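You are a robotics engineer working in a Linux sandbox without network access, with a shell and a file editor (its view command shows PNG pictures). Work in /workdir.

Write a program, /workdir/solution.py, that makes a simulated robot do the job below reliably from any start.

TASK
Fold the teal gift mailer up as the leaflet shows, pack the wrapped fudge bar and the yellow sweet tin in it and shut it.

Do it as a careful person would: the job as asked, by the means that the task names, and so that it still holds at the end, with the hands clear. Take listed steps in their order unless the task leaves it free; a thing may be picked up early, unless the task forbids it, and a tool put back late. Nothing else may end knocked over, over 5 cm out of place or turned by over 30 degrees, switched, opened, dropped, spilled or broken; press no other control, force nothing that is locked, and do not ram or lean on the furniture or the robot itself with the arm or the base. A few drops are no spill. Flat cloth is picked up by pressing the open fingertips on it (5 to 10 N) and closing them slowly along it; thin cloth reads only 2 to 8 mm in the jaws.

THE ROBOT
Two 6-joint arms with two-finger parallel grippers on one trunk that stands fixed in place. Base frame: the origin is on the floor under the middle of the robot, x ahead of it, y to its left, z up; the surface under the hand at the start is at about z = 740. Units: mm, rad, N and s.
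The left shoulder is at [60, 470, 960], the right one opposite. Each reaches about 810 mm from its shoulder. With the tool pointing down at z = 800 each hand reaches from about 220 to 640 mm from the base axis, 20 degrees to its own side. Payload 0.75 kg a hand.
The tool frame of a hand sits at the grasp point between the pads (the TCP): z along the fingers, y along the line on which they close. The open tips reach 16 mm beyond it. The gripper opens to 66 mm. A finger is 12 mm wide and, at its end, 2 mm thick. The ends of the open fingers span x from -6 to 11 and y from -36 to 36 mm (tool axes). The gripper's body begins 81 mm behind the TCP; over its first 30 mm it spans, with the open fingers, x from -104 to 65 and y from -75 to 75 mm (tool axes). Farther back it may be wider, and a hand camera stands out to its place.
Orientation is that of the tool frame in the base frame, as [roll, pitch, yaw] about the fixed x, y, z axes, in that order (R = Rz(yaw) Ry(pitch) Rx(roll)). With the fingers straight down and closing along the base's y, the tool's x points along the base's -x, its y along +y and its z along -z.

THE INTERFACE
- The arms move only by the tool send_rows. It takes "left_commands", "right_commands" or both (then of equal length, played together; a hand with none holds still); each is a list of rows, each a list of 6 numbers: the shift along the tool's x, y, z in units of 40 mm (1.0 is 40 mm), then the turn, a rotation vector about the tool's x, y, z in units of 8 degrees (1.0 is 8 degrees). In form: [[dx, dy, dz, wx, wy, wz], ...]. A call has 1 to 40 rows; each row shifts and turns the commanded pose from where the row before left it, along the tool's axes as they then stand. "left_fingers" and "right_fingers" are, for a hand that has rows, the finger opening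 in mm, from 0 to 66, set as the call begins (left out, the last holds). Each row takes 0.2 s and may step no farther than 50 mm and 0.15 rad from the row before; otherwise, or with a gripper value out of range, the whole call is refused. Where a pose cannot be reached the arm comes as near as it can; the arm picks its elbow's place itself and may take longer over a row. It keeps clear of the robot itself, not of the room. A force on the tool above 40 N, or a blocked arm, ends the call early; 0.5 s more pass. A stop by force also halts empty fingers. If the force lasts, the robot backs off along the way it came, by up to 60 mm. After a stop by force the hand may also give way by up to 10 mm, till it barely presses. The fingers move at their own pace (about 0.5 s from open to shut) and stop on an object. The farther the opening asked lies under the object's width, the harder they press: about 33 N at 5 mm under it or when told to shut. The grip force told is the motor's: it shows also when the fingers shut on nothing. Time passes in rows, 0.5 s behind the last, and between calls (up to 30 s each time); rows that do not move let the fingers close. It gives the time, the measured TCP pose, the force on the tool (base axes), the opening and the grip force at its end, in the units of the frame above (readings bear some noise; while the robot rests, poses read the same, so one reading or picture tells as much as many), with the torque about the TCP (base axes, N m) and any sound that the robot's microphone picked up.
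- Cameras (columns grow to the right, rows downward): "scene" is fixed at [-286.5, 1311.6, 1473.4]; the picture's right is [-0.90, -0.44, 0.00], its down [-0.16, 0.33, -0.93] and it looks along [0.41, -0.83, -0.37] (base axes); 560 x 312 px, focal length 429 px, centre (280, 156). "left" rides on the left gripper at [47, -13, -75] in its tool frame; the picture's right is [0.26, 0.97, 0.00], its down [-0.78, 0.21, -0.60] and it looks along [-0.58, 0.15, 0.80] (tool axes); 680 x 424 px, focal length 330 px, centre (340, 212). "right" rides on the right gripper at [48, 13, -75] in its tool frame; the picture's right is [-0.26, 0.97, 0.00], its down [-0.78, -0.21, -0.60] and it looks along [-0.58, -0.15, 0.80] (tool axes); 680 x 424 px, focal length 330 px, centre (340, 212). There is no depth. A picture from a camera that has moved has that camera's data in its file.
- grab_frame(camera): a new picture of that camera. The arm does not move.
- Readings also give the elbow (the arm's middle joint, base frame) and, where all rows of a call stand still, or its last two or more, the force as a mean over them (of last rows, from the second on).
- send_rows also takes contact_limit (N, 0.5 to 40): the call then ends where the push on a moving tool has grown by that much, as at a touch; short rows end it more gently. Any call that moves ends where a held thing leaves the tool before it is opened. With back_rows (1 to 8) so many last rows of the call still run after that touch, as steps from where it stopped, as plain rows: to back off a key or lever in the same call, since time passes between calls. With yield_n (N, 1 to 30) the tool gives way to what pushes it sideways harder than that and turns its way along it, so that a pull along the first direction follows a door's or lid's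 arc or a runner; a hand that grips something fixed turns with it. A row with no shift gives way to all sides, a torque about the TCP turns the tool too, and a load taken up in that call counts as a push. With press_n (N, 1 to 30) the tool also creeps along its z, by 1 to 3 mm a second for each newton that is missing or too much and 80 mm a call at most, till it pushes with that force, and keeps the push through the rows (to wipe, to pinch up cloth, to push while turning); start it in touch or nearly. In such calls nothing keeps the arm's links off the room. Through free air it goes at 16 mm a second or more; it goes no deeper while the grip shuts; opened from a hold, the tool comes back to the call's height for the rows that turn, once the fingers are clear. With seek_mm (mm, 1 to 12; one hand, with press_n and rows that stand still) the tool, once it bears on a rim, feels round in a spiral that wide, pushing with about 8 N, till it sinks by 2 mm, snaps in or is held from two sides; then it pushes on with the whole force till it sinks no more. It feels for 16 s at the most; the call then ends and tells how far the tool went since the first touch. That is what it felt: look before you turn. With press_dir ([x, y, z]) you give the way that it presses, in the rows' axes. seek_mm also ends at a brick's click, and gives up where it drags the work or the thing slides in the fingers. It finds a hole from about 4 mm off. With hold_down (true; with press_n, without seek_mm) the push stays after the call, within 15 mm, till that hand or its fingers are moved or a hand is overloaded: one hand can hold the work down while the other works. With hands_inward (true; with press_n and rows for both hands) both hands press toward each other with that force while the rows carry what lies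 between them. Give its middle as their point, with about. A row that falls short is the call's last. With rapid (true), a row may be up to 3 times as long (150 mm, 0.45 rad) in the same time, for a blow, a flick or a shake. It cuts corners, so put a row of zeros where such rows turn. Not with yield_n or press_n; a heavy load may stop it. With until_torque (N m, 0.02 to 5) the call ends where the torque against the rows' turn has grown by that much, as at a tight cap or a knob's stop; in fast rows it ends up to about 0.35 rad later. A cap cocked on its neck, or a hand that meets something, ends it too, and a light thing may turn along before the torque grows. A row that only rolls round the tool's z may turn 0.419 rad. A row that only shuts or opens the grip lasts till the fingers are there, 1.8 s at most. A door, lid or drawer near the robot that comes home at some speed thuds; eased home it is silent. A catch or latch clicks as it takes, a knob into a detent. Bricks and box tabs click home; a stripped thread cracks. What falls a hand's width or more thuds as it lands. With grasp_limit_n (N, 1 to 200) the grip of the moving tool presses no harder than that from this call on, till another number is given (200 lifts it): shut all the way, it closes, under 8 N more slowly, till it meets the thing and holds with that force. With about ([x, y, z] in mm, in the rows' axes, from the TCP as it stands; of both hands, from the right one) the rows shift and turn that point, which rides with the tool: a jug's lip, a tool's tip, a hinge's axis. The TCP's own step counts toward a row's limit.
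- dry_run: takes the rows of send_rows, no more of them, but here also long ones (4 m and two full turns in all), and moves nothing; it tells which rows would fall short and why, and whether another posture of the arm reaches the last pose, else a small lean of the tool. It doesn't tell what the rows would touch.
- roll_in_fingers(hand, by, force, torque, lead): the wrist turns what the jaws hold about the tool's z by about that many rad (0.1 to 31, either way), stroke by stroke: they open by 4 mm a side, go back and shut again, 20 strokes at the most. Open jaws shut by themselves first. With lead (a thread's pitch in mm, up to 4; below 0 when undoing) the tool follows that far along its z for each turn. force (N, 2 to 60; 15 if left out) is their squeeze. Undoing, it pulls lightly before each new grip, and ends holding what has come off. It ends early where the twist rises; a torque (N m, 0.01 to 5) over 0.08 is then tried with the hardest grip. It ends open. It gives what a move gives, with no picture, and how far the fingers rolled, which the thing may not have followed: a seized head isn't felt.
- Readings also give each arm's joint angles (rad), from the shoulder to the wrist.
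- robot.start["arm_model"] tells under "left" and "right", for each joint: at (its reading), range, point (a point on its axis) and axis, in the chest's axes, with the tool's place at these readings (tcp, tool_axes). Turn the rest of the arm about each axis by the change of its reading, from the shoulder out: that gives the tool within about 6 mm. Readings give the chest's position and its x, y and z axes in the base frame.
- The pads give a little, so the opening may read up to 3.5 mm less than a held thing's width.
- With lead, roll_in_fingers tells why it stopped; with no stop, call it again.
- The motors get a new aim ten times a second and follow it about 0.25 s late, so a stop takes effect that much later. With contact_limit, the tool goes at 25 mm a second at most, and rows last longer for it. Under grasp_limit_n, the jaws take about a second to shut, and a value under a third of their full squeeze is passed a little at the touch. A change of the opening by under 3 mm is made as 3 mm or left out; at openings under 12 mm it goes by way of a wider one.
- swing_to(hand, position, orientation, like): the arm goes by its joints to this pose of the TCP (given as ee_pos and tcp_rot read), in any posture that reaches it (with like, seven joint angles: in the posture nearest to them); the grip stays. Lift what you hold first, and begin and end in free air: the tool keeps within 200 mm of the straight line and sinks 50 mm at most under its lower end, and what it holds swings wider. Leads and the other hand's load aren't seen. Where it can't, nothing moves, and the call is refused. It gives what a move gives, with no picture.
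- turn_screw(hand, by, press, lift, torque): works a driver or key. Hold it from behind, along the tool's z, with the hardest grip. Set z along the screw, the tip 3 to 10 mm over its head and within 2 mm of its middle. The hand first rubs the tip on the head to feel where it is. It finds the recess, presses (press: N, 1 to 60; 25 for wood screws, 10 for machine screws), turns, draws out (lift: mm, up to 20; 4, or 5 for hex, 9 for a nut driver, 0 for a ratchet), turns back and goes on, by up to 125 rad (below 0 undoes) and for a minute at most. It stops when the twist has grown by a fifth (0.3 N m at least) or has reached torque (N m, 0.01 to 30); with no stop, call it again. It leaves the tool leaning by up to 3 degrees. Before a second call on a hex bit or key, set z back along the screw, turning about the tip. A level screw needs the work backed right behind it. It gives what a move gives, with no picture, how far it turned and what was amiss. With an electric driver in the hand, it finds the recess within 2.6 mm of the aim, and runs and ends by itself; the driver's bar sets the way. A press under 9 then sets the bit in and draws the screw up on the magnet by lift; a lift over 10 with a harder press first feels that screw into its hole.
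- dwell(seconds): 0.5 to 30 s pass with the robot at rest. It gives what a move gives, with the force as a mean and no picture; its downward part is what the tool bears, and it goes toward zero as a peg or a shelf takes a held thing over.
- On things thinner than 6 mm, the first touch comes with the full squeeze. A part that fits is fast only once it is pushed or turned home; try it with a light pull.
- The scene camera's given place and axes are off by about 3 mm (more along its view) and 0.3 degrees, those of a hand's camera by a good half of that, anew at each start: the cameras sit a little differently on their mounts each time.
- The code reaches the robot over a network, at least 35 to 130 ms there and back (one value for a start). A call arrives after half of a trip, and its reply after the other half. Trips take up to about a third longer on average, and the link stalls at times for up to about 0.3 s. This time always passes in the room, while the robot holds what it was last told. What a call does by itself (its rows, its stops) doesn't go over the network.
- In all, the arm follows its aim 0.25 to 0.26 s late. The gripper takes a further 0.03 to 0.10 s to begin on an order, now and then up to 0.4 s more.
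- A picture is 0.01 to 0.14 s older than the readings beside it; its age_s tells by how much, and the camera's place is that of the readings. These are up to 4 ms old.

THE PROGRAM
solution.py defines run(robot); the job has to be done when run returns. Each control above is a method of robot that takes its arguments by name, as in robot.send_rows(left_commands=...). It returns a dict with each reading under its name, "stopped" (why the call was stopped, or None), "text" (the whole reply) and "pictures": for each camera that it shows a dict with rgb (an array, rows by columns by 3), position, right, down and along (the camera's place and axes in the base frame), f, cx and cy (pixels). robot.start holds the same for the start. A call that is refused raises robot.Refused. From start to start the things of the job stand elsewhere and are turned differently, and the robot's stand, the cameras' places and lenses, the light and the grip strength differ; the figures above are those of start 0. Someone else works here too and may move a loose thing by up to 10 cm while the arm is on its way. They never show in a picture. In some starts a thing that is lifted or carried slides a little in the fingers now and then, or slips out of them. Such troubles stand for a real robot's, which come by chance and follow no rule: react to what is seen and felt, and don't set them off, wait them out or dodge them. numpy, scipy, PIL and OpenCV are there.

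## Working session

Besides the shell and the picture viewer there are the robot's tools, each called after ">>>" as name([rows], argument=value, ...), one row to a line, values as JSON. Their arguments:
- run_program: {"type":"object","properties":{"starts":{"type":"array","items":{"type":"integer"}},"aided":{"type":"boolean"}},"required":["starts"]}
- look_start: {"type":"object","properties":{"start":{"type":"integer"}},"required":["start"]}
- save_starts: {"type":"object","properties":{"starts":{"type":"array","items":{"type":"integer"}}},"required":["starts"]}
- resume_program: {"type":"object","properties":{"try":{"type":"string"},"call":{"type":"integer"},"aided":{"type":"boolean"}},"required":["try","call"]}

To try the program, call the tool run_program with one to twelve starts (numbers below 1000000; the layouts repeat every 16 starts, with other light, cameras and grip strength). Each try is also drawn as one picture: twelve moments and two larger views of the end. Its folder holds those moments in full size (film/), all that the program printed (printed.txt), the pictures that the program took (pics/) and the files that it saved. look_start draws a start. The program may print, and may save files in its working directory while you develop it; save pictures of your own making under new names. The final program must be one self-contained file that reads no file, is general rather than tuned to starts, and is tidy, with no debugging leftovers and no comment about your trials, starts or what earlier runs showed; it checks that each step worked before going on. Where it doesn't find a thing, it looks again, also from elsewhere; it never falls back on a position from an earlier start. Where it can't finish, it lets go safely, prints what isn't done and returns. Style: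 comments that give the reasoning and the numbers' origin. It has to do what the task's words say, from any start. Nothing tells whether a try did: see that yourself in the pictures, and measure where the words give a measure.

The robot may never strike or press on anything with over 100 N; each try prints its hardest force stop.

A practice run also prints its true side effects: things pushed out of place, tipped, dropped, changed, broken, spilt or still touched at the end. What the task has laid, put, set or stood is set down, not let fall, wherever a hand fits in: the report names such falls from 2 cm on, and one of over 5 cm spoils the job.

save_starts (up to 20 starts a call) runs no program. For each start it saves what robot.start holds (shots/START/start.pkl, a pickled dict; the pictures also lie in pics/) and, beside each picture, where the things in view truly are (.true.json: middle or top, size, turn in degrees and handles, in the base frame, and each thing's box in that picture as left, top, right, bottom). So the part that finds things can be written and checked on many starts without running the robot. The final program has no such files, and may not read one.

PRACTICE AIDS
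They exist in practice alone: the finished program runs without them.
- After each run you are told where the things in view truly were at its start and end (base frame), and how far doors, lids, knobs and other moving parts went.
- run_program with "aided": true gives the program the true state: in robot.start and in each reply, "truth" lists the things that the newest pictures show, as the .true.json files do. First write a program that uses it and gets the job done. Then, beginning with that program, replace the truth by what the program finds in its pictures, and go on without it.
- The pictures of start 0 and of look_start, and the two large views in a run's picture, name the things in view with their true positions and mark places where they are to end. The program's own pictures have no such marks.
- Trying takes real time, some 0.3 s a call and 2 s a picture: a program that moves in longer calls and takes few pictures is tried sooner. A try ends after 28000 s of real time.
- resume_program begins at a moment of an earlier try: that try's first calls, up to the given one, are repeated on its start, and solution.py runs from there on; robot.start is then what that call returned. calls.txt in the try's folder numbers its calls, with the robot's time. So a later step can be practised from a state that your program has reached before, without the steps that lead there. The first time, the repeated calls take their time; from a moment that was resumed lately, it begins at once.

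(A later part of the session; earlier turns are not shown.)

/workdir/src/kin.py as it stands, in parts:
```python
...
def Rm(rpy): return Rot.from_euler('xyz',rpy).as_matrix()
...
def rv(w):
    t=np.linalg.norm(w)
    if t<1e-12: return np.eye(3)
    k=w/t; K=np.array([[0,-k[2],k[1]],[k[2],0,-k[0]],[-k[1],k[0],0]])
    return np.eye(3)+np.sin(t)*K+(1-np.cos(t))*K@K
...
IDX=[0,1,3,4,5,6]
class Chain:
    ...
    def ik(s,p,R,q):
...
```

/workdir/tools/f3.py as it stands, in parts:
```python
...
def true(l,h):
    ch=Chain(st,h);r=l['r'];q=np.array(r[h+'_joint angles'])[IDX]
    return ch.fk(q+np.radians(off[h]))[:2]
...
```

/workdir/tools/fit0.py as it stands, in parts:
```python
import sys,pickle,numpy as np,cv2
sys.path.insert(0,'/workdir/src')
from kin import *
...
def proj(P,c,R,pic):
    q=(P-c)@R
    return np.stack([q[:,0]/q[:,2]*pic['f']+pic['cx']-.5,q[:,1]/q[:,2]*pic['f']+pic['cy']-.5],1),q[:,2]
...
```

View /workdir/v/a.png

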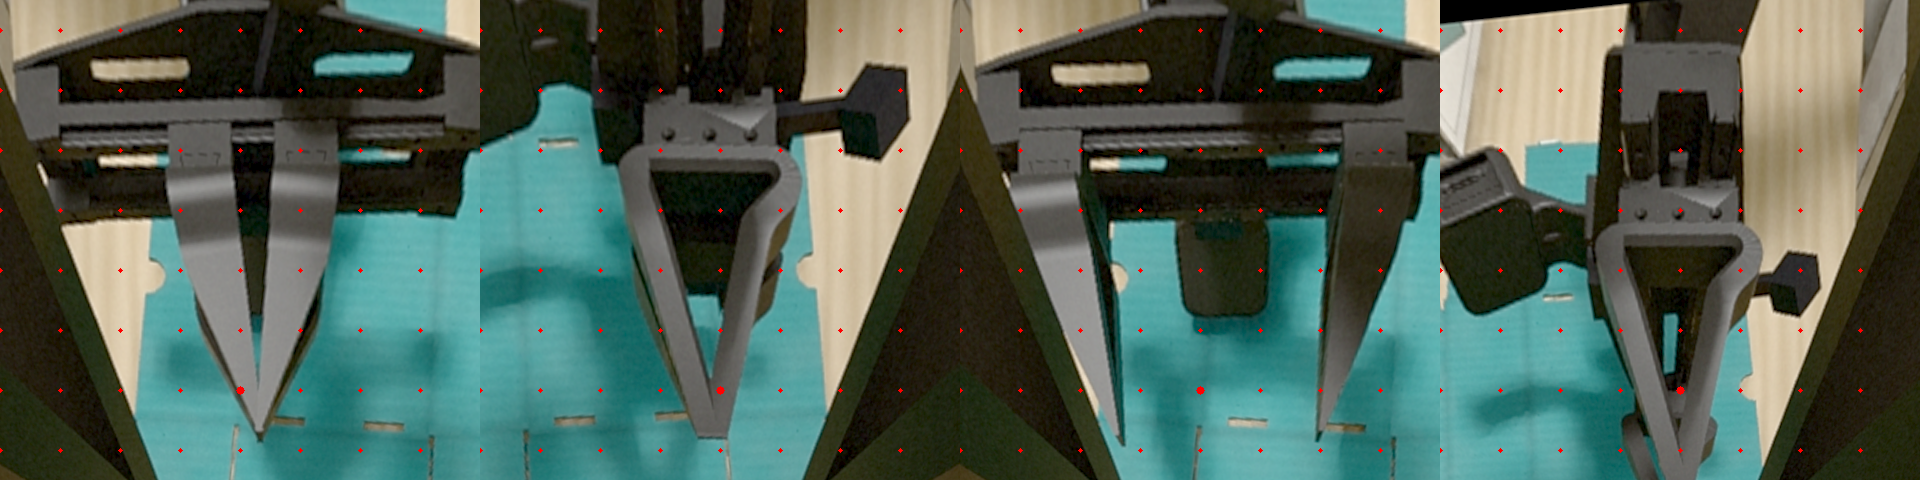

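```bash
cd /workdir/tools; cat > c4.py <<'E'
from fit0 import *
np.set_printoptions(suppress=True,linewidth=200)
out=pickle.load(open('/workdir/v/c1.pkl','rb'))
def bfk(ch,Q):
    n=len(Q);R=np.tile(np.eye(3),(n,1,1));t=np.zeros((n,3))
    for i in range(6):
        M=Rot.from_rotvec(ch.ax[i]*(Q[:,i:i+1]-ch.at[i])).as_matrix(); t=np.einsum('nij,nj->ni',R,ch.pt[i]-M@ch.pt[i])+t; R=R@M
    return R@ch.p+t,R@ch.R
for s in (3,8,9):
  st=pickle.load(open(f'/workdir/shots/{s}/start.pkl','rb')); D={}
  for h in ('right','left'):
    ch=Chain(st,h); LL=[l for l in out if l['s']==s and l['h']==h]
    Q=np.array([ch.ik(np.array(l['r'][h+'_ee_pos']),Rm(l['r'][h+'_tcp_rot']),np.array(l['r'][h+'_joint angles'])[IDX])[0] for l in LL])
    l=LL[0]; Rt=Rm(l['r'][h+'_tcp_rot']); pc=Rt.T@(l['pic']['position']-l['r'][h+'_ee_pos']); Rc=Rt.T@l['B']@l['R0']
    W=[]
    for l in LL:
        d=l['d']; f=lambda x:((proj(d['P3'],l['c']+x[:3],rv(x[3:])@l['R'],l['pic'])[0]-d['e'])*d['n']).sum(1)
        J=np.array([(f(e*1e-5)-f(e*0))/1e-5 for e in np.eye(6)]).T
        C=np.linalg.inv(J.T@J)*2.**2+np.diag([.5]*3+[.001]*3)**2
        W.append(np.linalg.cholesky(np.linalg.inv(C)).T)
    dQ=np.sign(np.diff(Q,axis=0,prepend=Q[:1]))
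    D[h]=dict(ch=ch,Q=Q,dQ=dQ,pc=pc,Rc=Rc,W=np.array(W),c=np.array([l['c'] for l in LL]),R=np.array([l['R'] for l in LL]))
  o,B=l['o'],l['B']
  def res(x,mode,raw=False):
    r=[];Bx=rv(np.radians(x[3:6]))@B
    for k,h in enumerate(D):
        d=D[h];y=x[6+k*30:36+k*30];Q=d['Q']
        dq=y[:6]+(y[12:18]*d['dQ'] if mode&1 else 0)+(y[18:24]*(np.sin(Q)-np.sin(Q).mean(0))+y[24:30]*(np.cos(Q)-np.cos(Q).mean(0)) if mode&2 else 0)
        p,R=bfk(d['ch'],Q+np.radians(dq))
        c=(p+R@(d['pc']+y[6:9])-o-x[:3])@Bx; Rr=Bx.T@R@rv(np.radians(y[9:12]))@d['Rc']
        e=np.c_[c-d['c'],Rot.from_matrix(Rr@d['R'].transpose(0,2,1)).as_rotvec()]
        if raw: r.append(e[:,:3]+np.cross(e[:,3:],np.array([40,0,0])-d['c']))
        else: r+=[np.einsum('nij,nj->ni',d['W'],e).ravel(),y[:6]/3,y[6:9]/3,y[9:12]/.3,y[12:]/1]
    return r if raw else np.concatenate(r+[x[:6]/[20,20,.5,.02,.02,5]])
  for mode in (0,1,2,3):
    f=least_squares(res,np.zeros(66),args=(mode,),loss='soft_l1');x=f.x;r=res(x,mode,True)
    print(s,mode,'cost %.0f'%f.cost,'box',x[[0,1,2,5]].round(1))
    for k,h in enumerate(D):
        y=x[6+k*30:36+k*30]
        if mode in (0,3): print('   ',h,r[k].std(0).round(1),'off',y[:6].round(1),'cam',y[6:12].round(1),*(('bl',y[12:18].round(2),'sc',y[18:].round(1)) if mode else ()))
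E
time python3 c4.py
```

```text
3 0 cost 162 box [ 3.1 -3.4 -0.9 -0.3]
    right [0.5 0.9 0.6] off [ 1.   0.5 -0.2 -3.6 -0.7  2. ] cam [-2.2  0.4 -1.7  0.4  0.2  0. ]
    left [0.7 0.9 0.7] off [-0.7  0.7 -0.2  2.5 -2.1  1.9] cam [-0.6 -2.1  1.5 -0.1 -0.2 -0. ]
3 1 cost 156 box [ 3.  -3.2 -1.3 -0.3]
3 2 cost 153 box [ 2.7 -3.2 -1.5 -0.3]
3 3 cost 151 box [ 2.7 -3.3 -1.3 -0.3]
    right [0.5 1.  0.5] off [ 1.   0.4 -0.2 -3.5 -0.7  2.1] cam [-2.4  0.3 -1.1  0.3  0.2  0. ] bl [-0.03 -0.02 -0.01 -0.04 -0.03 -0.01] sc [-0.   0.2 -0.1 -0.1 -0.1 -0.  -0.1  0.1 -0.2 -0.  -0.2 -0. ]
    left [0.6 0.9 0.7] off [-0.7  0.6 -0.1  2.5 -2.   2. ] cam [-0.9 -2.1  2.1 -0.1 -0.3 -0. ] bl [-0.01  0.    0.01 -0.02  0.02  0.02] sc [ 0.3 -0.2 -0.   0.1 -0.1  0.  -0.  -0.3 -0.   0.  -0.2  0. ]
8 0 cost 117 box [-3.4  0.   0.  -0.6]
    right [0.4 0.9 0.5] off [-0.6  0.1 -0.1  1.3  1.7 -2.7] cam [-0.2 -0.1 -1.  -0.2 -0.3 -0. ]
    left [0.3 0.6 0.5] off [-0.8 -0.2  0.6  3.1 -0.4 -0.5] cam [ 1.9 -0.5 -4.3  0.  -0.1  0. ]
8 1 cost 112 box [-3.7  0.3  0.2 -0.5]
8 2 cost 106 box [-4.4  0.7  0.3 -0.6]
8 3 cost 103 box [-4.4  0.6  0.4 -0.5]
    right [0.4 0.9 0.4] off [-0.5 -0.1 -0.1  1.4  1.8 -2.6] cam [-0.5 -0.1 -0.7 -0.2 -0.2 -0. ] bl [ 0.01  0.    0.02  0.01  0.04 -0.02] sc [ 0.3  0.5 -0.1 -0.1 -0.1  0.   0.2  0.5 -0.1  0.   0.  -0. ]
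    left [0.3 0.6 0.5] off [-0.8 -0.5  0.9  3.1 -0.4 -0.4] cam [ 1.6 -0.5 -3.2  0.  -0.1  0. ] bl [-0.01  0.01 -0.   -0.03 -0.01  0.01] sc [ 0.2  0.5 -0.1  0.  -0.1  0.2 -0.2  0.5 -0.   0.  -0.   0.1]
9 0 cost 150 box [-2.1  0.8  0.1  0.1]
    right [0.4 0.8 0.7] off [-0.5 -0.2  0.4  1.3  0.   2.6] cam [-2.4  0.5  3.4  0.   0.1  0. ]
    left [0.5 0.9 0.7] off [-0.2 -0.  -0.1  1.1  0.4  1.7] cam [-0.3 -0.7 -3.6  0.2  0.1 -0. ]
9 1 cost 148 box [-2.   1.   0.1  0.1]
9 2 cost 141 box [-2.7  0.5  0.6  0.1]
9 3 cost 138 box [-2.7  0.3  0.7  0. ]
    right [0.4 0.8 0.6] off [-0.4 -0.4  0.5  1.2  0.1  2.8] cam [-2.7  0.6  3.8  0.   0.1  0. ] bl [-0.01 -0.01  0.01 -0.01 -0.01 -0.06] sc [ 0.4  0.2 -0.1  0.  -0.   0.1  0.   0.   0.   0.   0.1  0. ]
    left [0.5 0.9 0.7] off [-0.2 -0.1 -0.1  1.1  0.5  1.7] cam [-0.4 -0.8 -3.1  0.2  0.1 -0. ] bl [ 0.    0.    0.03 -0.   -0.01  0.02] sc [-0.2  0.1 -0.5  0.   0.4  0.1 -0.3  0.6  0.1 -0.   0.3  0.1]
real	0m6.008s
user	0m11.640s
sys	0m0.108s
```

```bash
cd /workdir; pip list 2>/dev/null | tr -s ' ' | tr '\n' ';'; cd tools; cat > f4.py <<'E'
from fit0 import *
np.set_printoptions(suppress=True,linewidth=200)
out=pickle.load(open('/workdir/v/c1.pkl','rb'))
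C={(3,'right'):[-2.2,0.4,-1.7,0.4,0.2,0],(3,'left'):[-0.6,-2.1,1.5,-0.1,-0.2,0],(8,'right'):[-0.2,-0.1,-1,-0.2,-0.3,0],(8,'left'):[1.9,-0.5,-4.3,0,-0.1,0],(9,'right'):[-2.4,0.5,3.4,0,0.1,0],(9,'left'):[-0.3,-0.7,-3.6,0.2,0.1,0]}
ims=[]
for (s,h),x in C.items():
    LL=[l for l in out if l['s']==s and l['h']==h]; l=LL[0]
    Rt=Rm(l['r'][h+'_tcp_rot']); pc=Rt.T@(l['pic']['position']-l['r'][h+'_ee_pos']); Rc=Rt.T@l['B']@l['R0']
    print(s,h,pc.round(1),np.degrees(Rot.from_matrix(Rc).as_euler('xyz')).round(2))
    pc=pc+x[:3];Rc=rv(np.radians(x[3:]))@Rc
    m=np.mean([l['pic']['rgb'] for l in LL],0)
    row=[]
    for sg in (-1,1):
        uv=proj(np.array([[xx,sg*33,16] for xx in (-5,0,5,10)]),pc,Rc,l['pic'])[0]; c=uv.mean(0).astype(int)-30
        im=cv2.resize(np.clip((m[c[1]:c[1]+60,c[0]:c[0]+60]/255)**.6*255,0,255).astype('u1'),None,fx=4,fy=4,interpolation=cv2.INTER_CUBIC)
        for u in uv: cv2.circle(im,tuple(((u-c+.5)*4).astype(int)),2,(255,0,0),-1)
        row.append(im)
    ims.append(np.vstack(row))
cv2.imwrite('/workdir/v/a.png',np.hstack(ims)[...,::-1])
E
python3 f4.py
```

```text
3 right [ 47.2  12.8 -74.8] [-36.61   0.07 104.78]
3 left [ 46.7 -13.4 -76. ] [-36.63   0.07  75.2 ]
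8 right [ 47.1  12.7 -75.1] [-36.61  -0.03 104.85]
8 left [ 46.7 -12.3 -76.6] [-36.66  -0.04  75.16]
9 right [ 47.3  12.6 -74.8] [-36.77  -0.1  104.72]
9 left [ 48.2 -11.9 -76. ] [-36.7    0.05  75.18]
```

View /workdir/v/a.png

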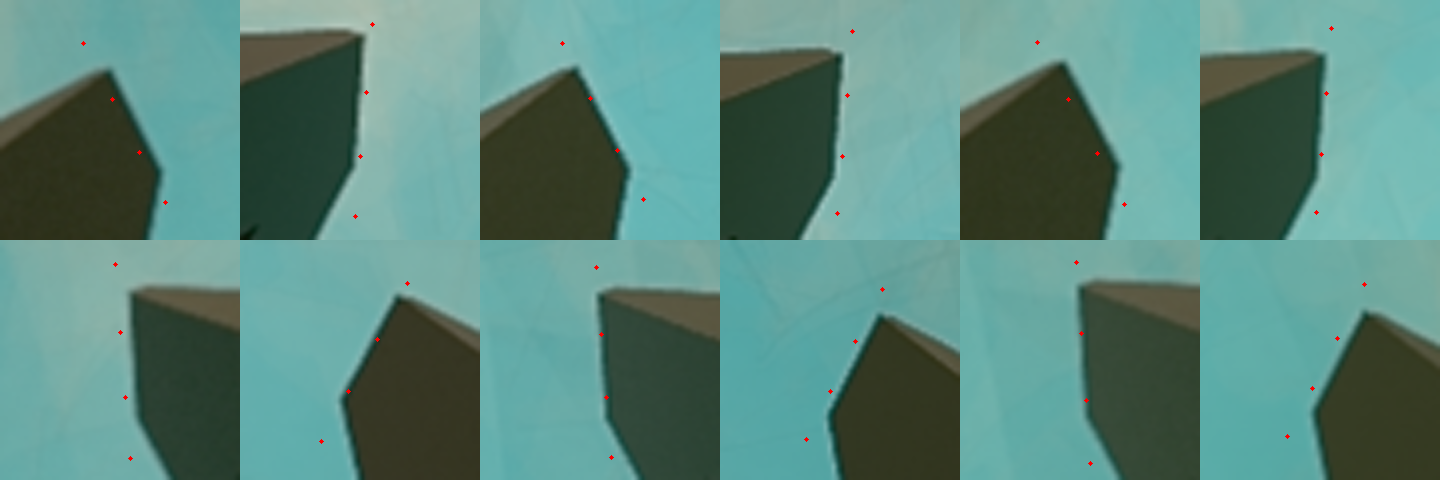

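```bash
cd /workdir; rm src/kin.py.bak 2>/dev/null; cp src/kin.py tools/kin.py; sed -i "s#sys.path.insert(0,'/workdir/src')##" tools/fit0.py; rm src/kin.py
cat > src/a_base.py <<'E'
import cv2
import numpy as np
from scipy import ndimage as ndi
from scipy.optimize import least_squares
from scipy.spatial.transform import Rotation

TABLE = 740.0                        # height of the work top, from the task sheet
UP = np.array([0.0, 0.0, 1.0])
DOWN = np.diag([-1.0, 1.0, -1.0])    # fingers straight down, closing along the base's y
TIP = np.array([3.3, 0.0, 16.0])     # middle of the two fingertip edges in the tool frame
JOINTS = [0, 1, 3, 4, 5, 6]          # the third of the seven readings is a dummy


class Failed(Exception):
    """A step that could not be brought to its end."""


def vec(*a):
    return np.array(a, float)


def unit(v):
    return np.asarray(v, float) / np.linalg.norm(v)


def rot(w):
    """Rotation matrix of a rotation vector."""
    t = np.sqrt(w[0] * w[0] + w[1] * w[1] + w[2] * w[2])
    if t < 1e-12:
        return np.eye(3)
    x, y, z = w[0] / t, w[1] / t, w[2] / t
    k = np.array([[0, -z, y], [z, 0, -x], [-y, x, 0]])
    return np.eye(3) + np.sin(t) * k + (1 - np.cos(t)) * k @ k


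def rotvec(m):
    return Rotation.from_matrix(m).as_rotvec()


def rx(deg):
    return rot((np.radians(deg), 0, 0))


def ry(deg):
    return rot((0, np.radians(deg), 0))


def rz(deg):
    return rot((0, 0, np.radians(deg)))


def sind(deg):
    return np.sin(np.radians(deg))


def cosd(deg):
    return np.cos(np.radians(deg))


class Pose:
    """A rigid frame: origin p and axes R (columns)."""

    def __init__(self, p, R):
        self.p, self.R = np.array(p, float), np.array(R, float)

    def __matmul__(self, other):
        if isinstance(other, Pose):
            return Pose(self.R @ other.p + self.p, self.R @ other.R)
        return np.asarray(other, float) @ self.R.T + self.p

    def inv(self):
        return Pose(-self.R.T @ self.p, self.R.T)

    def moved(self, d):
        return Pose(self.p + d, self.R)

    def toward(self, other, u):
        return Pose(self.p + (other.p - self.p) * u, self.R @ rot(rotvec(self.R.T @ other.R) * u))

    def gap(self, other):
        """Distance in mm and angle in rad to another pose."""
        return np.linalg.norm(other.p - self.p), np.linalg.norm(rotvec(self.R.T @ other.R))

    def yaw(self):
        return np.degrees(np.arctan2(self.R[1, 0], self.R[0, 0]))


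def flat(x, y, yaw):
    """A frame that lies on the work top."""
    return Pose((x, y, TABLE), rz(yaw))


class Chain:
    """Kinematics of one arm, from robot.start["arm_model"]."""

    def __init__(self, start, name):
        m = start["arm_model"][name]
        chest = Pose(start["chest position"], np.array(start["chest axes"]).T)
        self.at = np.array(m["at"])[JOINTS]
        self.range = np.array(m["range"])[JOINTS]
        self.point = chest @ np.array(m["point"])[JOINTS]
        self.axis = np.array([unit(chest.R @ a) for a in np.array(m["axis"])[JOINTS]])
        axes = Rotation.from_matrix(np.array(m["tool_axes"]).T).as_matrix()
        self.tool = chest @ Pose(m["tcp"], axes)

    def links(self, q):
        """Tool pose, and a point on and the direction of each joint's axis."""
        R, t, points, axes = np.eye(3), np.zeros(3), [], []
        for point, axis, turn in zip(self.point, self.axis, q - self.at):
            points.append(R @ point + t)
            axes.append(R @ axis)
            step = rot(axis * turn)
            t = R @ (point - step @ point) + t
            R = R @ step
        return Pose(t, R) @ self.tool, np.array(points), np.array(axes)

    def fk(self, q):
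        return self.links(q)[0]

    def ik(self, goal, q):
        """Joint angles nearest to q for a tool pose, and what is left of the error (mm)."""
        q = np.array(q, float)
        for _ in range(40):
            tool, points, axes = self.links(q)
            err = np.r_[goal.p - tool.p, 200 * rotvec(goal.R @ tool.R.T)]
            if np.linalg.norm(err) < 0.05:
                break
            jac = np.vstack([np.cross(axes, tool.p - points).T, 200 * axes.T])
            step = np.linalg.solve(jac.T @ jac + 25 * np.eye(6), jac.T @ err)
            q = np.clip(q + step * min(1, 0.3 / np.abs(step).max()), *self.range.T)
        return q, np.linalg.norm(err)

    def gravity(self, q):
        """Rough gravity torque at each joint (N m); link masses typical of such an arm."""
        tool, pts, axes = self.links(q)
        mass = vec(0.8, 0.35, 0.4, 0.2, 0.7)
        middle = np.vstack([(pts[1:5] + pts[2:6]) / 2, tool @ (-8, 0, -95)])
        out = np.zeros(6)
        for j in range(1, 6):
            lever = (mass[j - 1:, None] * (middle[j - 1:] - pts[j])).sum(0) / 1000
            out[j] = np.cross(lever, -9.81 * UP) @ axes[j]
        return out
E
cat > src/b_motion.py <<'E'


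# ---------------------------------------------------------------- moving the arms

class Hand:
    """One arm: its calibration, its commanded pose and its soft joints.

    All poses outside this class are true poses of the fingertips' middle (TIP).
    """

    def __init__(self, start, name):
        self.name, self.side = name, 1 if name == "left" else -1
        self.chain = Chain(start, name)
        self.zero = np.zeros(6)              # true joint angle minus its reading
        self.shift = np.zeros(3)             # error of the arm's foot
        self.q = self.chain.at.copy()
        self.read(start)
        self.command = self.reading
        pic = start["pictures"][name]
        self.mount0 = self.reading.inv() @ camera_pose(pic)
        self.mount = self.mount0             # camera in the tool frame
        # A joint rests short of its command by sag + friction, both growing with its
        # load (rad, and rad per N m); starting values, refined in learn().
        self.sag, self.sag_load = np.zeros(6), vec(0, -2.3, -3.0, -8.0, -4.0, 0) / 1000
        self.friction = vec(5.0, 3.0, 2.0, 3.0, 2.0, 5.0) / 1000
        self.friction_load = vec(0, 1.2, 1.4, 0, 0, 0) / 1000
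        self.way = np.zeros(6)               # the side of its friction each joint stands on
        self.aim = self.q.copy()             # the joint readings last aimed at

    def read(self, reply):
        n = self.name
        self.reading = Pose(reply[n + "_ee_pos"], Rotation.from_euler("xyz", reply[n + "_tcp_rot"]).as_matrix())
        self.q = self.chain.ik(self.reading, np.array(reply[n + "_joint angles"])[JOINTS])[0]
        self.opening = reply[n + "_opening"]
        self.force = np.array(reply[n + "_ft_force"])

    def tool(self, q=None):
        return self.chain.fk((self.q if q is None else q) + self.zero).moved(self.shift)

    def tip(self, q=None):
        tool = self.tool(q)
        return Pose(tool @ TIP, tool.R)

    def goal(self):
        return self.tip(self.aim)

    def camera(self, q=None):
        return self.tool(q) @ self.mount

    def joints_for(self, tip, near):
        q, err = self.chain.ik(Pose(tip @ -TIP - self.shift, tip.R), near + self.zero)
        return q - self.zero, err

    def lag(self, q, way):
        load = self.chain.gravity(q)
        return self.sag + self.sag_load * load + way * (self.friction + self.friction_load * np.abs(load))

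    def rows(self, path):
        """Rows that take the fingertips through a list of poses, leading each joint by its lag."""
        qs, q = [], self.aim
        for pose in path:
            q, err = self.joints_for(pose, q)
            if err > 3:
                raise Failed("the %s hand cannot reach %s" % (self.name, np.round(pose.p)))
            qs.append(q)
        rows, last = [], self.aim
        for q in qs:
            # the lead changes sides over 2 mrad of travel, so that a resting joint is not shaken
            self.way = np.clip(self.way + (q - last) / 0.001, -1, 1)
            last = q
            target = self.chain.fk(q + self.lag(q, self.way))
            step = self.command.inv() @ target
            turn = rotvec(step.R)
            scale = min(1, 48 / max(np.linalg.norm(step.p), 1e-6), 0.145 / max(np.linalg.norm(turn), 1e-6))
            rows.append([float(v) for v in np.r_[step.p / 40, turn / np.radians(8)] * scale])
            self.command = self.command @ Pose(step.p * scale, rot(turn * scale))
        self.aim = last
        return rows

    def learn(self, gain=0.8):
        """After a move through free air, what is left of the error is sag."""
        self.sag += gain * (self.aim - self.q)

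    def error(self):
        return self.tip().p - self.goal().p


def camera_pose(pic):
    axes = np.array([pic["right"], pic["down"], pic["along"]]).T
    return Pose(pic["position"], Rotation.from_matrix(axes).as_matrix())


def sample(keys, count):
    """count poses along a list of key poses, evenly spaced in effort, without the first."""
    effort = np.cumsum([0] + [max(d, 250 * a, 1e-3) for d, a in (k.gap(n) for k, n in zip(keys, keys[1:]))])
    out = []
    for e in np.linspace(0, effort[-1], count + 1)[1:]:
        i = min(np.searchsorted(effort, e), len(keys) - 1)
        out.append(keys[i - 1].toward(keys[i], (e - effort[i - 1]) / (effort[i] - effort[i - 1])))
    return out


class Rig:
    """Both arms and the cameras."""

    def __init__(self, robot):
        self.robot = robot
        self.left, self.right = Hand(robot.start, "left"), Hand(robot.start, "right")
        self.hands = (self.left, self.right)
        self.reply = robot.start

    def other(self, hand):
        return self.left if hand is self.right else self.right

    def take(self, reply):
        self.reply = reply
        for hand in self.hands:
            hand.read(reply)
        return reply

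    def move(self, paths, speed=150, fingers=None, free=False, rest=0, **options):
        """Take hands along their key poses ({hand: [pose, ...]}), together, at speed mm/s.

        With free, the hands touch nothing, so what they lag by is learned as sag.
        Returns False if a force ended the move early.
        """
        keys = {h: [h.goal()] + ([p] if isinstance(p, Pose) else list(p)) for h, p in paths.items()}
        length = max(sum(max(d, 250 * a) for d, a in (k.gap(n) for k, n in zip(ks, ks[1:]))) for ks in keys.values())
        count = int(max(1, np.ceil(length / (0.2 * speed))))
        poses = {h: sample(ks, count) + [ks[-1]] * rest for h, ks in keys.items()}
        for first in range(0, count + rest, 40):
            args = {h.name + "_commands": h.rows(p[first:first + 40]) for h, p in poses.items()}
            args.update({h.name + "_fingers": float(w) for h, w in (fingers or {}).items()})
            reply = self.take(self.robot.send_rows(**args, **options))
            if reply["stopped"]:
                self.stopped(paths)
                return False
        for hand in paths:
            if free is True or (free and hand in free):
                hand.learn()
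        return True

    def stopped(self, hands):
        """After a stop the robot takes the measured pose as its command."""
        for hand in hands:
            hand.command, hand.aim, hand.way = hand.reading, hand.q.copy(), np.zeros(6)

    def settle(self, hands, within=1.2, tries=3):
        """Bring hands in free air to within so many mm of their goal."""
        for _ in range(tries):
            off = [h for h in hands if np.linalg.norm(h.error()) > within]
            if not off:
                return
            paths = {h: h.goal() for h in off}
            for hand in off:
                hand.aim = hand.q.copy()
            self.move(paths, 40, free=True)

    def place(self, paths, speed=150, fingers=None, within=1.2):
        """Move through free air and end exactly."""
        done = self.move(paths, speed, fingers, free=True, rest=1)
        if done:
            self.settle(list(paths), within)
        return done

    def grip(self, fingers, rows=4, **options):
        self.move({h: h.goal() for h in fingers}, fingers=fingers, rest=rows - 1, **options)

    def look(self, hand):
        """A picture from a hand's camera, with the joint readings it was taken at."""
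        pic = dict(self.robot.grab_frame(camera=hand.name)["pictures"][hand.name])
        reading = camera_pose(pic) @ hand.mount0.inv()
        pic.update(hand=hand, q=hand.chain.ik(reading, hand.q)[0], opening=hand.opening)
        return pic
E
cat > src/c_blank.py <<'E'


# ---------------------------------------------------------------- the flat blank
# The mailer's frame: origin under the middle of its floor, x toward the lid, y to the left.

CARD = 2.8
# Left half of the blank's outline in mm, measured in rectified pictures.
HALF_OUTLINE = np.array([
    (272, 0), (272, 50), (270.3, 58), (265.6, 65.1), (258.4, 69.8), (250, 71.5), (218.5, 71.5), (218.5, 76.7),
    (211.5, 76.7), (194, 128), (161.5, 128), (150, 120.5), (140, 113), (130, 103), (122, 91), (118, 80),
    (117.5, 76.7), (114.2, 76.7), (114.2, 85), (112, 85), (111, 109), (97.5, 133), (60, 133), (56.5, 129),
    (56.5, 85), (54.3, 85), (54.3, 149.3), (50.3, 149.3), (50.3, 156), (48, 215), (-48, 215), (-50.3, 156),
    (-50.3, 149.3), (-54.3, 149.3), (-54.3, 85), (-56.5, 85), (-56.5, 129), (-60, 133), (-97.5, 133),
    (-111, 109), (-112, 85), (-114.2, 85), (-114.2, 10), (-107, 7), (-104, 0)], float)
OUTLINE = np.vstack([HALF_OUTLINE, (HALF_OUTLINE * (1, -1))[-2:0:-1]])


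def tealness(rgb):
    """About 0.5 on the card and -0.2 on the wood, whatever the light."""
    f = rgb.astype("f4") + 6
    return (f[..., 1] + f[..., 2] - 2 * f[..., 0]) / f.sum(-1)


def project(points, camera, pic):
    """Pixels (array indices) and depths of points, for a camera pose in their frame."""
    c = (np.asarray(points, float) - camera.p) @ camera.R
    depth = np.maximum(c[..., 2:], 1.0)
    return c[..., :2] / depth * pic["f"] + (pic["cx"] - 0.5, pic["cy"] - 0.5), c[..., 2]


def rays(pixels, pic):
    uv = (np.asarray(pixels, float) + 0.5 - (pic["cx"], pic["cy"])) / pic["f"]
    return np.c_[uv, np.ones(len(uv))]


def on_plane(directions, camera, height):
    d = directions @ camera.R.T
    return camera.p + d * ((height - camera.p[2]) / np.minimum(d[:, 2], -0.05))[:, None]


def pixels_of(mask, most):
    v, u = np.nonzero(mask)
    pick = np.linspace(0, len(u) - 1, min(most, len(u))).astype(int)
    return np.c_[u[pick], v[pick]]


def finger_corners(sign, opening):
    """Corners of a finger's hull in the tool frame, measured with the other hand's camera."""
    out = []
    for z, x0, x1, y0, y1 in ((16, -2, 8.5, 0, 1.5), (-40, -19, 22, 3.5, 22), (-68, -28, 32, 5, 27)):
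        out += [(x, sign * (opening / 2 + y), z) for x in (x0, x1) for y in (y0, y1)]
    return np.array(out)


def finger_mask(pic, margin=9):
    """Where a hand camera's own fingers hide the view."""
    mask = np.zeros(pic["rgb"].shape[:2], "u1")
    if "hand" in pic:
        for sign in (1, -1):
            uv, _ = project(finger_corners(sign, pic["opening"]), pic["hand"].mount, pic)
            cv2.fillConvexPoly(mask, cv2.convexHull(np.clip(uv, -5000, 5000).astype("i4")), 1)
        mask = cv2.dilate(mask, cv2.getStructuringElement(cv2.MORPH_ELLIPSE, (2 * margin + 1,) * 2))
    return mask > 0


def card_and_wood(pic):
    """Masks of the mailer (without the leaflet's small drawings) and of what clearly is not card."""
    soft = cv2.GaussianBlur(pic["rgb"], (0, 0), 1.2)
    teal, bright, seen = tealness(soft), soft.max(-1), ~finger_mask(pic)
    card = ndi.binary_opening((teal > 0.25) & (bright > 30) & seen, np.ones((3, 3)))
    labels, _ = ndi.label(card)
    sizes = np.bincount(labels.ravel())
    sizes[0] = 0
    return (sizes > 0.1 * sizes.max())[labels] & card, (teal < -0.05) & (bright > 50) & seen


def outline_distance():
    """Signed distance to the blank's outline, as a function of points in its frame."""
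    mask = np.zeros((900, 900), "u1")
    cv2.fillPoly(mask, [np.round((OUTLINE[:, ::-1] + 450) * 16).astype("i4")], 1, shift=4)
    field = ndi.distance_transform_edt(1 - mask) - ndi.distance_transform_edt(mask)
    return lambda p: ndi.map_coordinates(field, (p[:, :2] + 450).T, order=1, mode="nearest")


DISTANCE = outline_distance()


def blank_rays(pic):
    """Rays through the card's rim, through the card, and through the wood around it."""
    card, wood = card_and_wood(pic)
    rim = card & ~ndi.binary_erosion(card, border_value=1) & ndi.binary_dilation(wood, iterations=4)
    around = wood & (ndi.distance_transform_edt(~card) < 40)
    return [rays(pixels_of(m, n), pic) for m, n in ((rim, 300), (card, 200), (around, 200))]


def misfit(rim, card, wood):
    return np.r_[DISTANCE(rim), np.maximum(DISTANCE(card), 0), np.minimum(DISTANCE(wood), 0)]


def search_blank(pic, camera):
    """Best pose of the flat blank for one picture, from no guess; with its mean misfit in mm."""
    points = [on_plane(r, camera, TABLE + CARD) for r in blank_rays(pic)]
    if len(points[0]) < 100:
        return None, np.inf
    middle = np.median(points[1], 0)

    def residual(x):
        back = flat(*x).inv()
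        return misfit(*(back @ p for p in points))

    seeds = [(*(middle - rz(yaw) @ (dx, dy, 0))[:2], yaw)
             for yaw in range(-180, 180, 12) for dx in range(-60, 181, 30) for dy in range(-120, 121, 30)]
    seeds.sort(key=lambda x: np.minimum(np.abs(residual(x)), 40).mean())
    fits = [least_squares(residual, x, loss="cauchy", f_scale=6, max_nfev=25).x for x in seeds[:5]]
    scores = [np.minimum(np.abs(residual(x)), 20).mean() for x in fits]
    return flat(*fits[int(np.argmin(scores))]), min(scores)


def nudged(camera, x):
    """A camera pose shifted by x[:3] mm and turned by x[3:] / 300 rad, which moves the view alike."""
    return Pose(camera.p + x[:3], rot(x[3:] / 300) @ camera.R)


def rim_points(step=3.0):
    points, normals = [], []
    for a, b in zip(OUTLINE, np.roll(OUTLINE, -1, 0)):
        along, length = unit(b - a), np.linalg.norm(b - a)
        for u in np.arange(2, length - 1.9, step):
            points.append((*(a + along * u), CARD))
            normals.append((along[1], -along[0], 0))
    return np.array(points), np.array(normals)


def find_rim(pic, camera, points, normals, reach):
    """Where card turns to wood along each normal, within reach pixels of where it is expected."""
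    uv, depth = project(points, camera, pic)
    along = project(points + np.cross(normals, UP), camera, pic)[0] - uv
    across = np.c_[along[:, 1], -along[:, 0]] / np.maximum(np.linalg.norm(along, axis=1), 1e-6)[:, None]
    across *= np.sign(((project(points + normals, camera, pic)[0] - uv) * across).sum(1))[:, None]
    steps = np.arange(-reach - 3, reach + 3.01, 0.5)
    grid = (uv[:, None] + across[:, None] * steps[:, None]).astype("f4")
    line = cv2.remap(cv2.GaussianBlur(pic["rgb"].astype("f4"), (0, 0), 0.7), grid, None, cv2.INTER_LINEAR)
    hidden = cv2.remap(finger_mask(pic).astype("u1"), grid, None, cv2.INTER_NEAREST, borderValue=1).any(1)
    teal, colour = tealness(line), line[..., 1:].mean(-1) - line[..., 0]
    half = (colour[:, :2].mean(1) + colour[:, -2:].mean(1)) / 2
    k, i = np.argmax(colour < half[:, None], 1).clip(1), np.arange(len(uv))
    offset = steps[k - 1] + 0.5 * (colour[i, k - 1] - half) / (colour[i, k - 1] - colour[i, k] + 1e-6)
    good = (depth > 0) & ~hidden & (teal[:, 0] > 0.2) & (teal[:, -1] < 0) & (np.abs(offset) <= reach)
    return points[good], (uv + across * offset[:, None])[good], across[good]


def view_of_blank(pic, camera):
    """Refine a camera pose in the flat blank's frame. Returns it with its whitening matrix, or None."""
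    directions = blank_rays(pic)
    if len(directions[0]) < 100:
        return None

    def rough(x):
        cam = nudged(camera, x)
        return np.r_[misfit(*(on_plane(d, cam, CARD) for d in directions)), x[:3] / 5, x[3:] / 8]

    x = np.zeros(6)
    for scale in (20, 6, 2):
        x = least_squares(rough, x, loss="cauchy", f_scale=scale, x_scale=5, max_nfev=25).x
    camera = nudged(camera, x)
    for reach in (8, 4, 2.5):
        points, found, across = find_rim(pic, camera, *rim_points(), reach)
        if len(points) < 100:
            return None
        fit = least_squares(lambda x: ((project(points, nudged(camera, x), pic)[0] - found) * across).sum(1),
                            np.zeros(6), loss="cauchy", f_scale=reach / 5)
        camera = nudged(camera, fit.x)
    if np.median(np.abs(fit.fun)) > 0.8:
        return None
    # Errors along one edge go together, so they count as 1.5 px each; the readings add 0.5 mm.
    spread = np.linalg.inv(fit.jac.T @ fit.jac + 1e-4 * np.eye(6)) * 1.5 ** 2 + np.diag([0.25] * 3 + [0.1] * 3)
    return camera, np.linalg.cholesky(np.linalg.inv(spread)).T


def calibrate(hands, views, guesses):
    """Fit joint zeros, camera mounts and the blank's poses to views (picture, camera, whitening, which pose).

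    Returns the blank's poses and each view's misfit in standard deviations.
    """
    # the task sheet's figures: a few degrees at the wrist, 2 mm and 0.2 degrees at the camera
    spread = np.r_[np.radians([1, 0.7, 0.7, 3, 3, 3]), [2] * 3, np.radians([0.25] * 3), [2.5] * 2]

    def apply(x):
        for hand, y in zip(hands, x[:28].reshape(2, 14) * spread):
            hand.zero, hand.shift = y[:6], vec(y[12], y[13], 0)
            hand.mount = Pose(hand.mount0.p + y[6:9], rot(y[9:12]) @ hand.mount0.R)
        return [flat(*b) for b in x[28:].reshape(-1, 3)]

    def residual(x):
        blanks, out = apply(x), []
        for pic, seen, whiten, which in views:
            camera = blanks[which].inv() @ pic["hand"].camera(pic["q"])
            out.append(whiten @ np.r_[camera.p - seen.p, 300 * rotvec(camera.R @ seen.R.T)])
        return np.r_[np.ravel(out), x[:28]]

    start = np.r_[np.zeros(28), np.ravel([(*g.p[:2], g.yaw()) for g in guesses])]
    fit = least_squares(residual, start, loss="soft_l1", f_scale=2, max_nfev=25)
    return apply(fit.x), np.linalg.norm(fit.fun[:-28].reshape(-1, 6), axis=1)
E
cat > src/d_survey.py <<'E'


# ---------------------------------------------------------------- finding the blank, calibrating the arms

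def parked(hand):
    """Out of the other hand's way, high enough for the lid and the leaflet."""
    return Pose((300, hand.side * 300 - 80, 1030), DOWN)


def viewpoint(hand, target, R, distance):
    """The fingertip pose with axes R whose camera looks at target from so far."""
    camera = target - R @ hand.mount.R[:, 2] * distance
    return Pose(camera + R @ (TIP - hand.mount.p), R)


def reachable(hand, poses, steps=6):
    """Whether straight moves through poses stay within reach and clear of the wrist's singularity."""
    q, last = hand.aim, hand.goal()
    for pose in poses:
        for u in np.linspace(0, 1, steps + 1)[1:]:
            q, err = hand.joints_for(last.toward(pose, u), q)
            if err > 1 or abs(q[4]) < 0.2:
                return False
        last = pose
    return True


def find_blank(rig):
    """A first idea of where the blank lies: from the start pictures, else from a sweep of the right hand."""
    start, found = rig.robot.start["pictures"], []
    for name, pic in start.items():
        hand = getattr(rig, name, None)
        pic = dict(pic, hand=hand, opening=hand.opening) if hand else pic
        pose, score = search_blank(pic, camera_pose(pic))
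        # the hands' cameras are not calibrated yet and see only a part
        found.append((score * (2 if hand else 1), pose))
    for y in (-160, -60, -260):
        if min(f[0] for f in found) < 3:
            break
        rig.move({rig.left: parked(rig.left), rig.right: Pose((330, y, 1040), ry(25) @ DOWN)}, free=True, rest=1)
        pic = rig.look(rig.right)
        pose, score = search_blank(pic, rig.right.camera(pic["q"]))
        found.append((score, pose))
    score, pose = min(found, key=lambda f: f[0])
    if score > 8:
        raise Failed("the mailer was not found")
    return pose


# Turn about the vertical, pitch, roll (degrees, for the left hand) and distance of the calibration
# views: the wrist's three joints each go far both ways.
VIEWS = ((0, 30, 0, 350), (-45, 20, -25, 270), (-90, 5, 0, 250), (-75, 45, 10, 300), (-10, 0, -30, 260),
         (50, 10, -25, 270), (75, 35, 10, 300), (10, 45, 25, 260))


def survey(rig):
    """Calibrate both arms on the flat blank and return its pose."""
    guesses, views = [find_blank(rig)], []
    for hand in rig.hands:
        other = rig.other(hand)
        rig.move({other: parked(other)}, free=True)
        for yaw, pitch, roll, distance in VIEWS:
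            R = rz(hand.side * yaw) @ ry(pitch) @ rx(hand.side * roll) @ DOWN
            pose = viewpoint(hand, guesses[-1] @ (35, 0, 0), R, distance)
            pose.p = np.clip(pose.p, (250, -270, 860), (450, 200, 1050))    # clear of platform and leaflet
            if not reachable(hand, [pose]):
                continue
            rig.move({hand: pose}, 170, free=True, rest=2)
            pic = rig.look(hand)
            camera = hand.camera(pic["q"])
            view = view_of_blank(pic, guesses[-1].inv() @ camera)
            if view is None:
                continue
            views.append((pic, *view, len(guesses) - 1))
    blanks, errors = calibrate(rig.hands, views, guesses)
    print("calibration", len(views), errors.round(1))
    return blanks[-1]
E
cat > src/dev.py <<'E'


# ======== development harness
import pickle, copy, os
np.set_printoptions(suppress=True, linewidth=200, precision=1)
SHORT = {'front wall':'FW','back wall':'BW','lid':'LID','tuck flap':'TF','outer wall':'O','wall top':'T','inner wall':'I','front ear':'FE','back ear':'BE','lid wing':'W'}
ORDER = 'FW BW LID TF lO lT lI lFE lBE lW rO rT rI rFE rBE rW'.split()
class Spy:
    """counts calls, keeps the state after each for resuming, logs the truth"""
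    def __init__(s, robot, n=0):
        s.robot, s.start, s.Refused, s.n, s.states, s.rig, s.truth, s.log, s.pics = robot, robot.start, robot.Refused, n, {}, None, robot.start.get('truth'), [], []
    def __getattr__(s, name):
        f = getattr(s.robot, name)
        def call(**k):
            r = f(**k); s.n += 1
            if r.get('truth'): s.truth = r['truth']
            if r.get('stopped'): print('   STOP', s.n, r['stopped'][:150])
            for line in r['text'].splitlines():
                if 'sound' in line or 'heard' in line or 'short' in line: print('   ', s.n, line[:200])
            s.log.append((s.n, name, {a: b for a, b in r.items() if a not in ('pictures', 'text')}))
            if name == 'grab_frame': s.pics.append((s.n, k['camera'], {a: b for a, b in r['pictures'][k['camera']].items()}, s.truth))
            return r
        return call
def angles(truth):
    out = {}
    for t in truth or []:
        if 'now' in t:
            n = t['name'].replace('teal gift mailer ', ''); p = ''
            if n.startswith(('left', 'right')): p, n = n[0], n.split(' ', 1)[1]
            out[p + SHORT[n]] = t['now']
    return out
def true_box(truth):
    m = [t for t in truth or [] if t['name'] == 'teal gift mailer']
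    return m[0] if m else None
def say(rig, tag='', box=None, hands=()):
    s = rig.robot; a = angles(s.truth); m = true_box(s.truth)
    line = '%d %s' % (s.n, tag)
    for h in hands: line += ' %s%s e%s' % (h.name[0], (box.inv() @ h.tip().p).round().astype(int), (box.R.T @ h.error()).round().astype(int))
    line += ' | ' + ' '.join('%s %.0f' % (k, a[k]) for k in ORDER if k in a and abs(a[k]) > .5)
    if m: line += ' | %d,%d,%d' % (m['centre'][0], m['centre'][1], m['yaw'] + 90) + (' tilt %s' % m['tilt'] if m['tilt'] else '')
    print(line)
def mark(rig, name, **extra):
    s = rig.robot
    s.states[name] = copy.deepcopy(dict(n=s.n, hands=[{k: (dict(v.__dict__) if isinstance(v, (Pose, Chain)) else v) for k, v in h.__dict__.items()} for h in rig.hands], extra=extra))
    print('mark', name, s.n)
def plain(x):
    if isinstance(x, Pose): return {'__pose__': (x.p, x.R)}
    if isinstance(x, Hand): return x.name
    if isinstance(x, dict): return {k: plain(v) for k, v in x.items()}
    if isinstance(x, (list, tuple)): return type(x)(plain(v) for v in x)
    return x
def unplain(x):
    if isinstance(x, dict): return Pose(*x['__pose__']) if '__pose__' in x else {k: unplain(v) for k, v in x.items()}
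    if isinstance(x, (list, tuple)): return type(x)(unplain(v) for v in x)
    return x
def restore(robot, st):
    rig = Rig.__new__(Rig); rig.robot = Spy(robot, st['n']); hs = []
    for d in st['hands']:
        h = Hand.__new__(Hand)
        for k, v in d.items():
            if k == 'chain': c = Chain.__new__(Chain); c.__dict__.update(v); v = c
            elif isinstance(v, dict) and set(v) == {'p', 'R'}: v = Pose(v['p'], v['R'])
            setattr(h, k, v)
        hs.append(h)
    rig.left, rig.right = rig.hands = tuple(hs); rig.reply = robot.start
    return rig, st['extra']
def run(robot):
    import traceback, base64
    if STATE: rig, extra = restore(robot, unplain(pickle.loads(base64.b64decode(STATE))))
    else: rig, extra = Rig(Spy(robot)), {}
    try: experiment(rig, **extra)
    except Exception: print(traceback.format_exc()[-900:])
    pickle.dump(plain(rig.robot.states), open('states.pkl', 'wb'))
    pickle.dump((rig.robot.log, rig.robot.pics), open('log.pkl', 'wb'))
E
cat > build.py <<'E'
#!/usr/bin/env python3
"""build.py exp.py [run mark]: solution.py = library + harness + experiment"""
import sys,glob,pickle,base64
src=''.join(open(f).read() for f in sorted(glob.glob('/workdir/src/[a-z]_*.py')))
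state=''
if len(sys.argv)>2:
    d=glob.glob('/workdir/runs/'+sys.argv[2]+'*')[0]
    st=pickle.load(open(d+'/states.pkl','rb'))[sys.argv[3]]; state=base64.b64encode(pickle.dumps(st)).decode(); print('resume',d.split('/')[-1],st['n'])
open('/workdir/solution.py','w').write(src+open('/workdir/src/dev.py').read()+'STATE=%r\n'%state+open(sys.argv[1]).read())
compile(open('/workdir/solution.py').read(),'s','exec')
E
chmod +x build.py; mkdir -p exp; cat > exp/e1.py <<'E'
def experiment(rig):
    box=survey(rig)
    for h in rig.hands: print(h.name,np.degrees(h.zero),h.mount.p-h.mount0.p,h.shift,h.sag*1000)
    print(box.p,box.yaw())
    rig.move({h:parked(h) for h in rig.hands},free=True)
    mark(rig,'cal',box=box)
E
./build.py exp/e1.py; cat > tools/t1.py <<'E'
import sys,time,pickle; sys.path.insert(0,'/workdir')
from solution import *
for s in range(16):
    st=pickle.load(open(f'/workdir/shots/{s}/start.pkl','rb'))
    class R: start=st
    rig=Rig(R); import json
    m=[t for t in json.load(open(f'/workdir/shots/{s}/pics/000_scene.true.json'))['things'] if t['name']=='teal gift mailer'][0]; o=[];t=time.time()
    for name,pic in st['pictures'].items():
        hand=getattr(rig,name,None); pic=dict(pic,hand=hand,opening=66) if hand else pic
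        p,sc=search_blank(pic,camera_pose(pic))
        o.append('%s %.1f %s'%(name,sc,np.r_[p.p[:2]-m['centre'][:2],p.yaw()-m['yaw']-90].round().astype(int) if p else ''))
    print(s,*o,'%.1fs'%(time.time()-t))
E
python3 tools/t1.py
```

```text
0 scene 3.7 [ 10 -38  -3] right 1.7 [-3 20  1] left inf  0.7s
1 scene 2.2 [ 2 -1  0] right 1.7 [ -5 -18   3] left inf  0.6s
2 scene 1.7 [-11   5   0] right 0.6 [ 4  7 -2] left 0.2 [  8 -16   0] 0.8s
3 scene 3.0 [ 4 -3  0] right 2.7 [-28  14   2] left 0.2 [-16  21  -2] 0.9s
4 scene 1.5 [-6 -8  0] right 5.9 [154 129 -94] left 0.7 [ 51  10 -87] 0.9s
5 scene 2.0 [-5  0 -1] right 1.5 [ 12 -22   7] left 0.9 [ 27 -16 121] 0.9s
6 scene 2.6 [ 1 -5 -1] right 2.7 [ 18 -17   5] left 1.6 [-41  16 -15] 0.9s
7 scene 2.4 [-1  5 -1] right 3.0 [-23  10  -1] left 0.2 [  16    9 -176] 0.9s
8 scene 1.4 [-10  13  -1] right 1.8 [11  6 -3] left 2.0 [   2    9 -182] 0.8s
9 scene 2.2 [ 5 -5  1] right 1.1 [-1 -5  3] left 0.5 [-4  5 -2] 0.9s
10 scene 4.6 [-1  1  2] right 1.1 [-17   3  -2] left 0.6 [ 249 -120  141] 0.8s
11 scene 2.9 [-7 -2 -1] right 2.7 [ 23 -18   7] left 0.5 [  8 -12   2] 0.9s
12 scene 1.4 [ 6 10  0] right 1.6 [-7 -3  1] left 1.4 [  -2   17 -180] 0.8s
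13 scene 2.7 [ 2 13  0] right 2.1 [ -4 -29   1] left 0.3 [-13 -12   0] 0.8s
14 scene 1.3 [ 7 -5  0] right 0.7 [ 3 -3  2] left 3.3 [-98  66 -87] 0.8s
15 scene 3.5 [-1 -4 -3] right 2.1 [-8 -8 -2] left 2.3 [ -7 -13  -5] 0.8s
```

```bash
cd /workdir; python3 - <<'E'
s=open('src/d_survey.py').read()
a=s.index('def find_blank');b=s.index('# Turn about the vertical')
s=s[:a]+'''def find_blank(rig):
    """A first idea of where the blank lies: the scene camera tells the right hand where to look."""
    scene = rig.robot.start["pictures"]["scene"]
    guess, _ = search_blank(scene, camera_pose(scene))
    spots = [vec(380, y, TABLE) for y in (-150, 0, -280)]      # a sweep over the table, if that fails
    for spot in ([guess @ (40, 0, 0)] if guess else []) + spots:
        pose = viewpoint(rig.right, spot, ry(30) @ DOWN, 370)
        pose.p = np.clip(pose.p, *AIRSPACE)
        rig.move({rig.left: parked(rig.left), rig.right: pose}, free=True, rest=1)
        pic = rig.look(rig.right)
        found, score = search_blank(pic, rig.right.camera(pic["q"]))
        if score < 5 and card_and_wood(pic)[0].sum() > 25000:     # half of the blank, at this distance
            return found
    raise Failed("the mailer was not found")


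'''+s[b:]
s=s.replace("pose.p = np.clip(pose.p, (250, -270, 860), (450, 200, 1050))    # clear of platform and leaflet","pose.p = np.clip(pose.p, *AIRSPACE)")
s=s.replace("def parked(hand):","AIRSPACE = (250, -270, 860), (450, 200, 1050)     # for looking round: clear of the robot's platform and the leaflet\n\n\ndef parked(hand):")
s=s.replace("""    for hand in rig.hands:
        other""","""    for hand in (rig.right, rig.left):
        other""")
open('src/d_survey.py','w').write(s)
E
./build.py exp/e1.py
```

```text
(no output)
```

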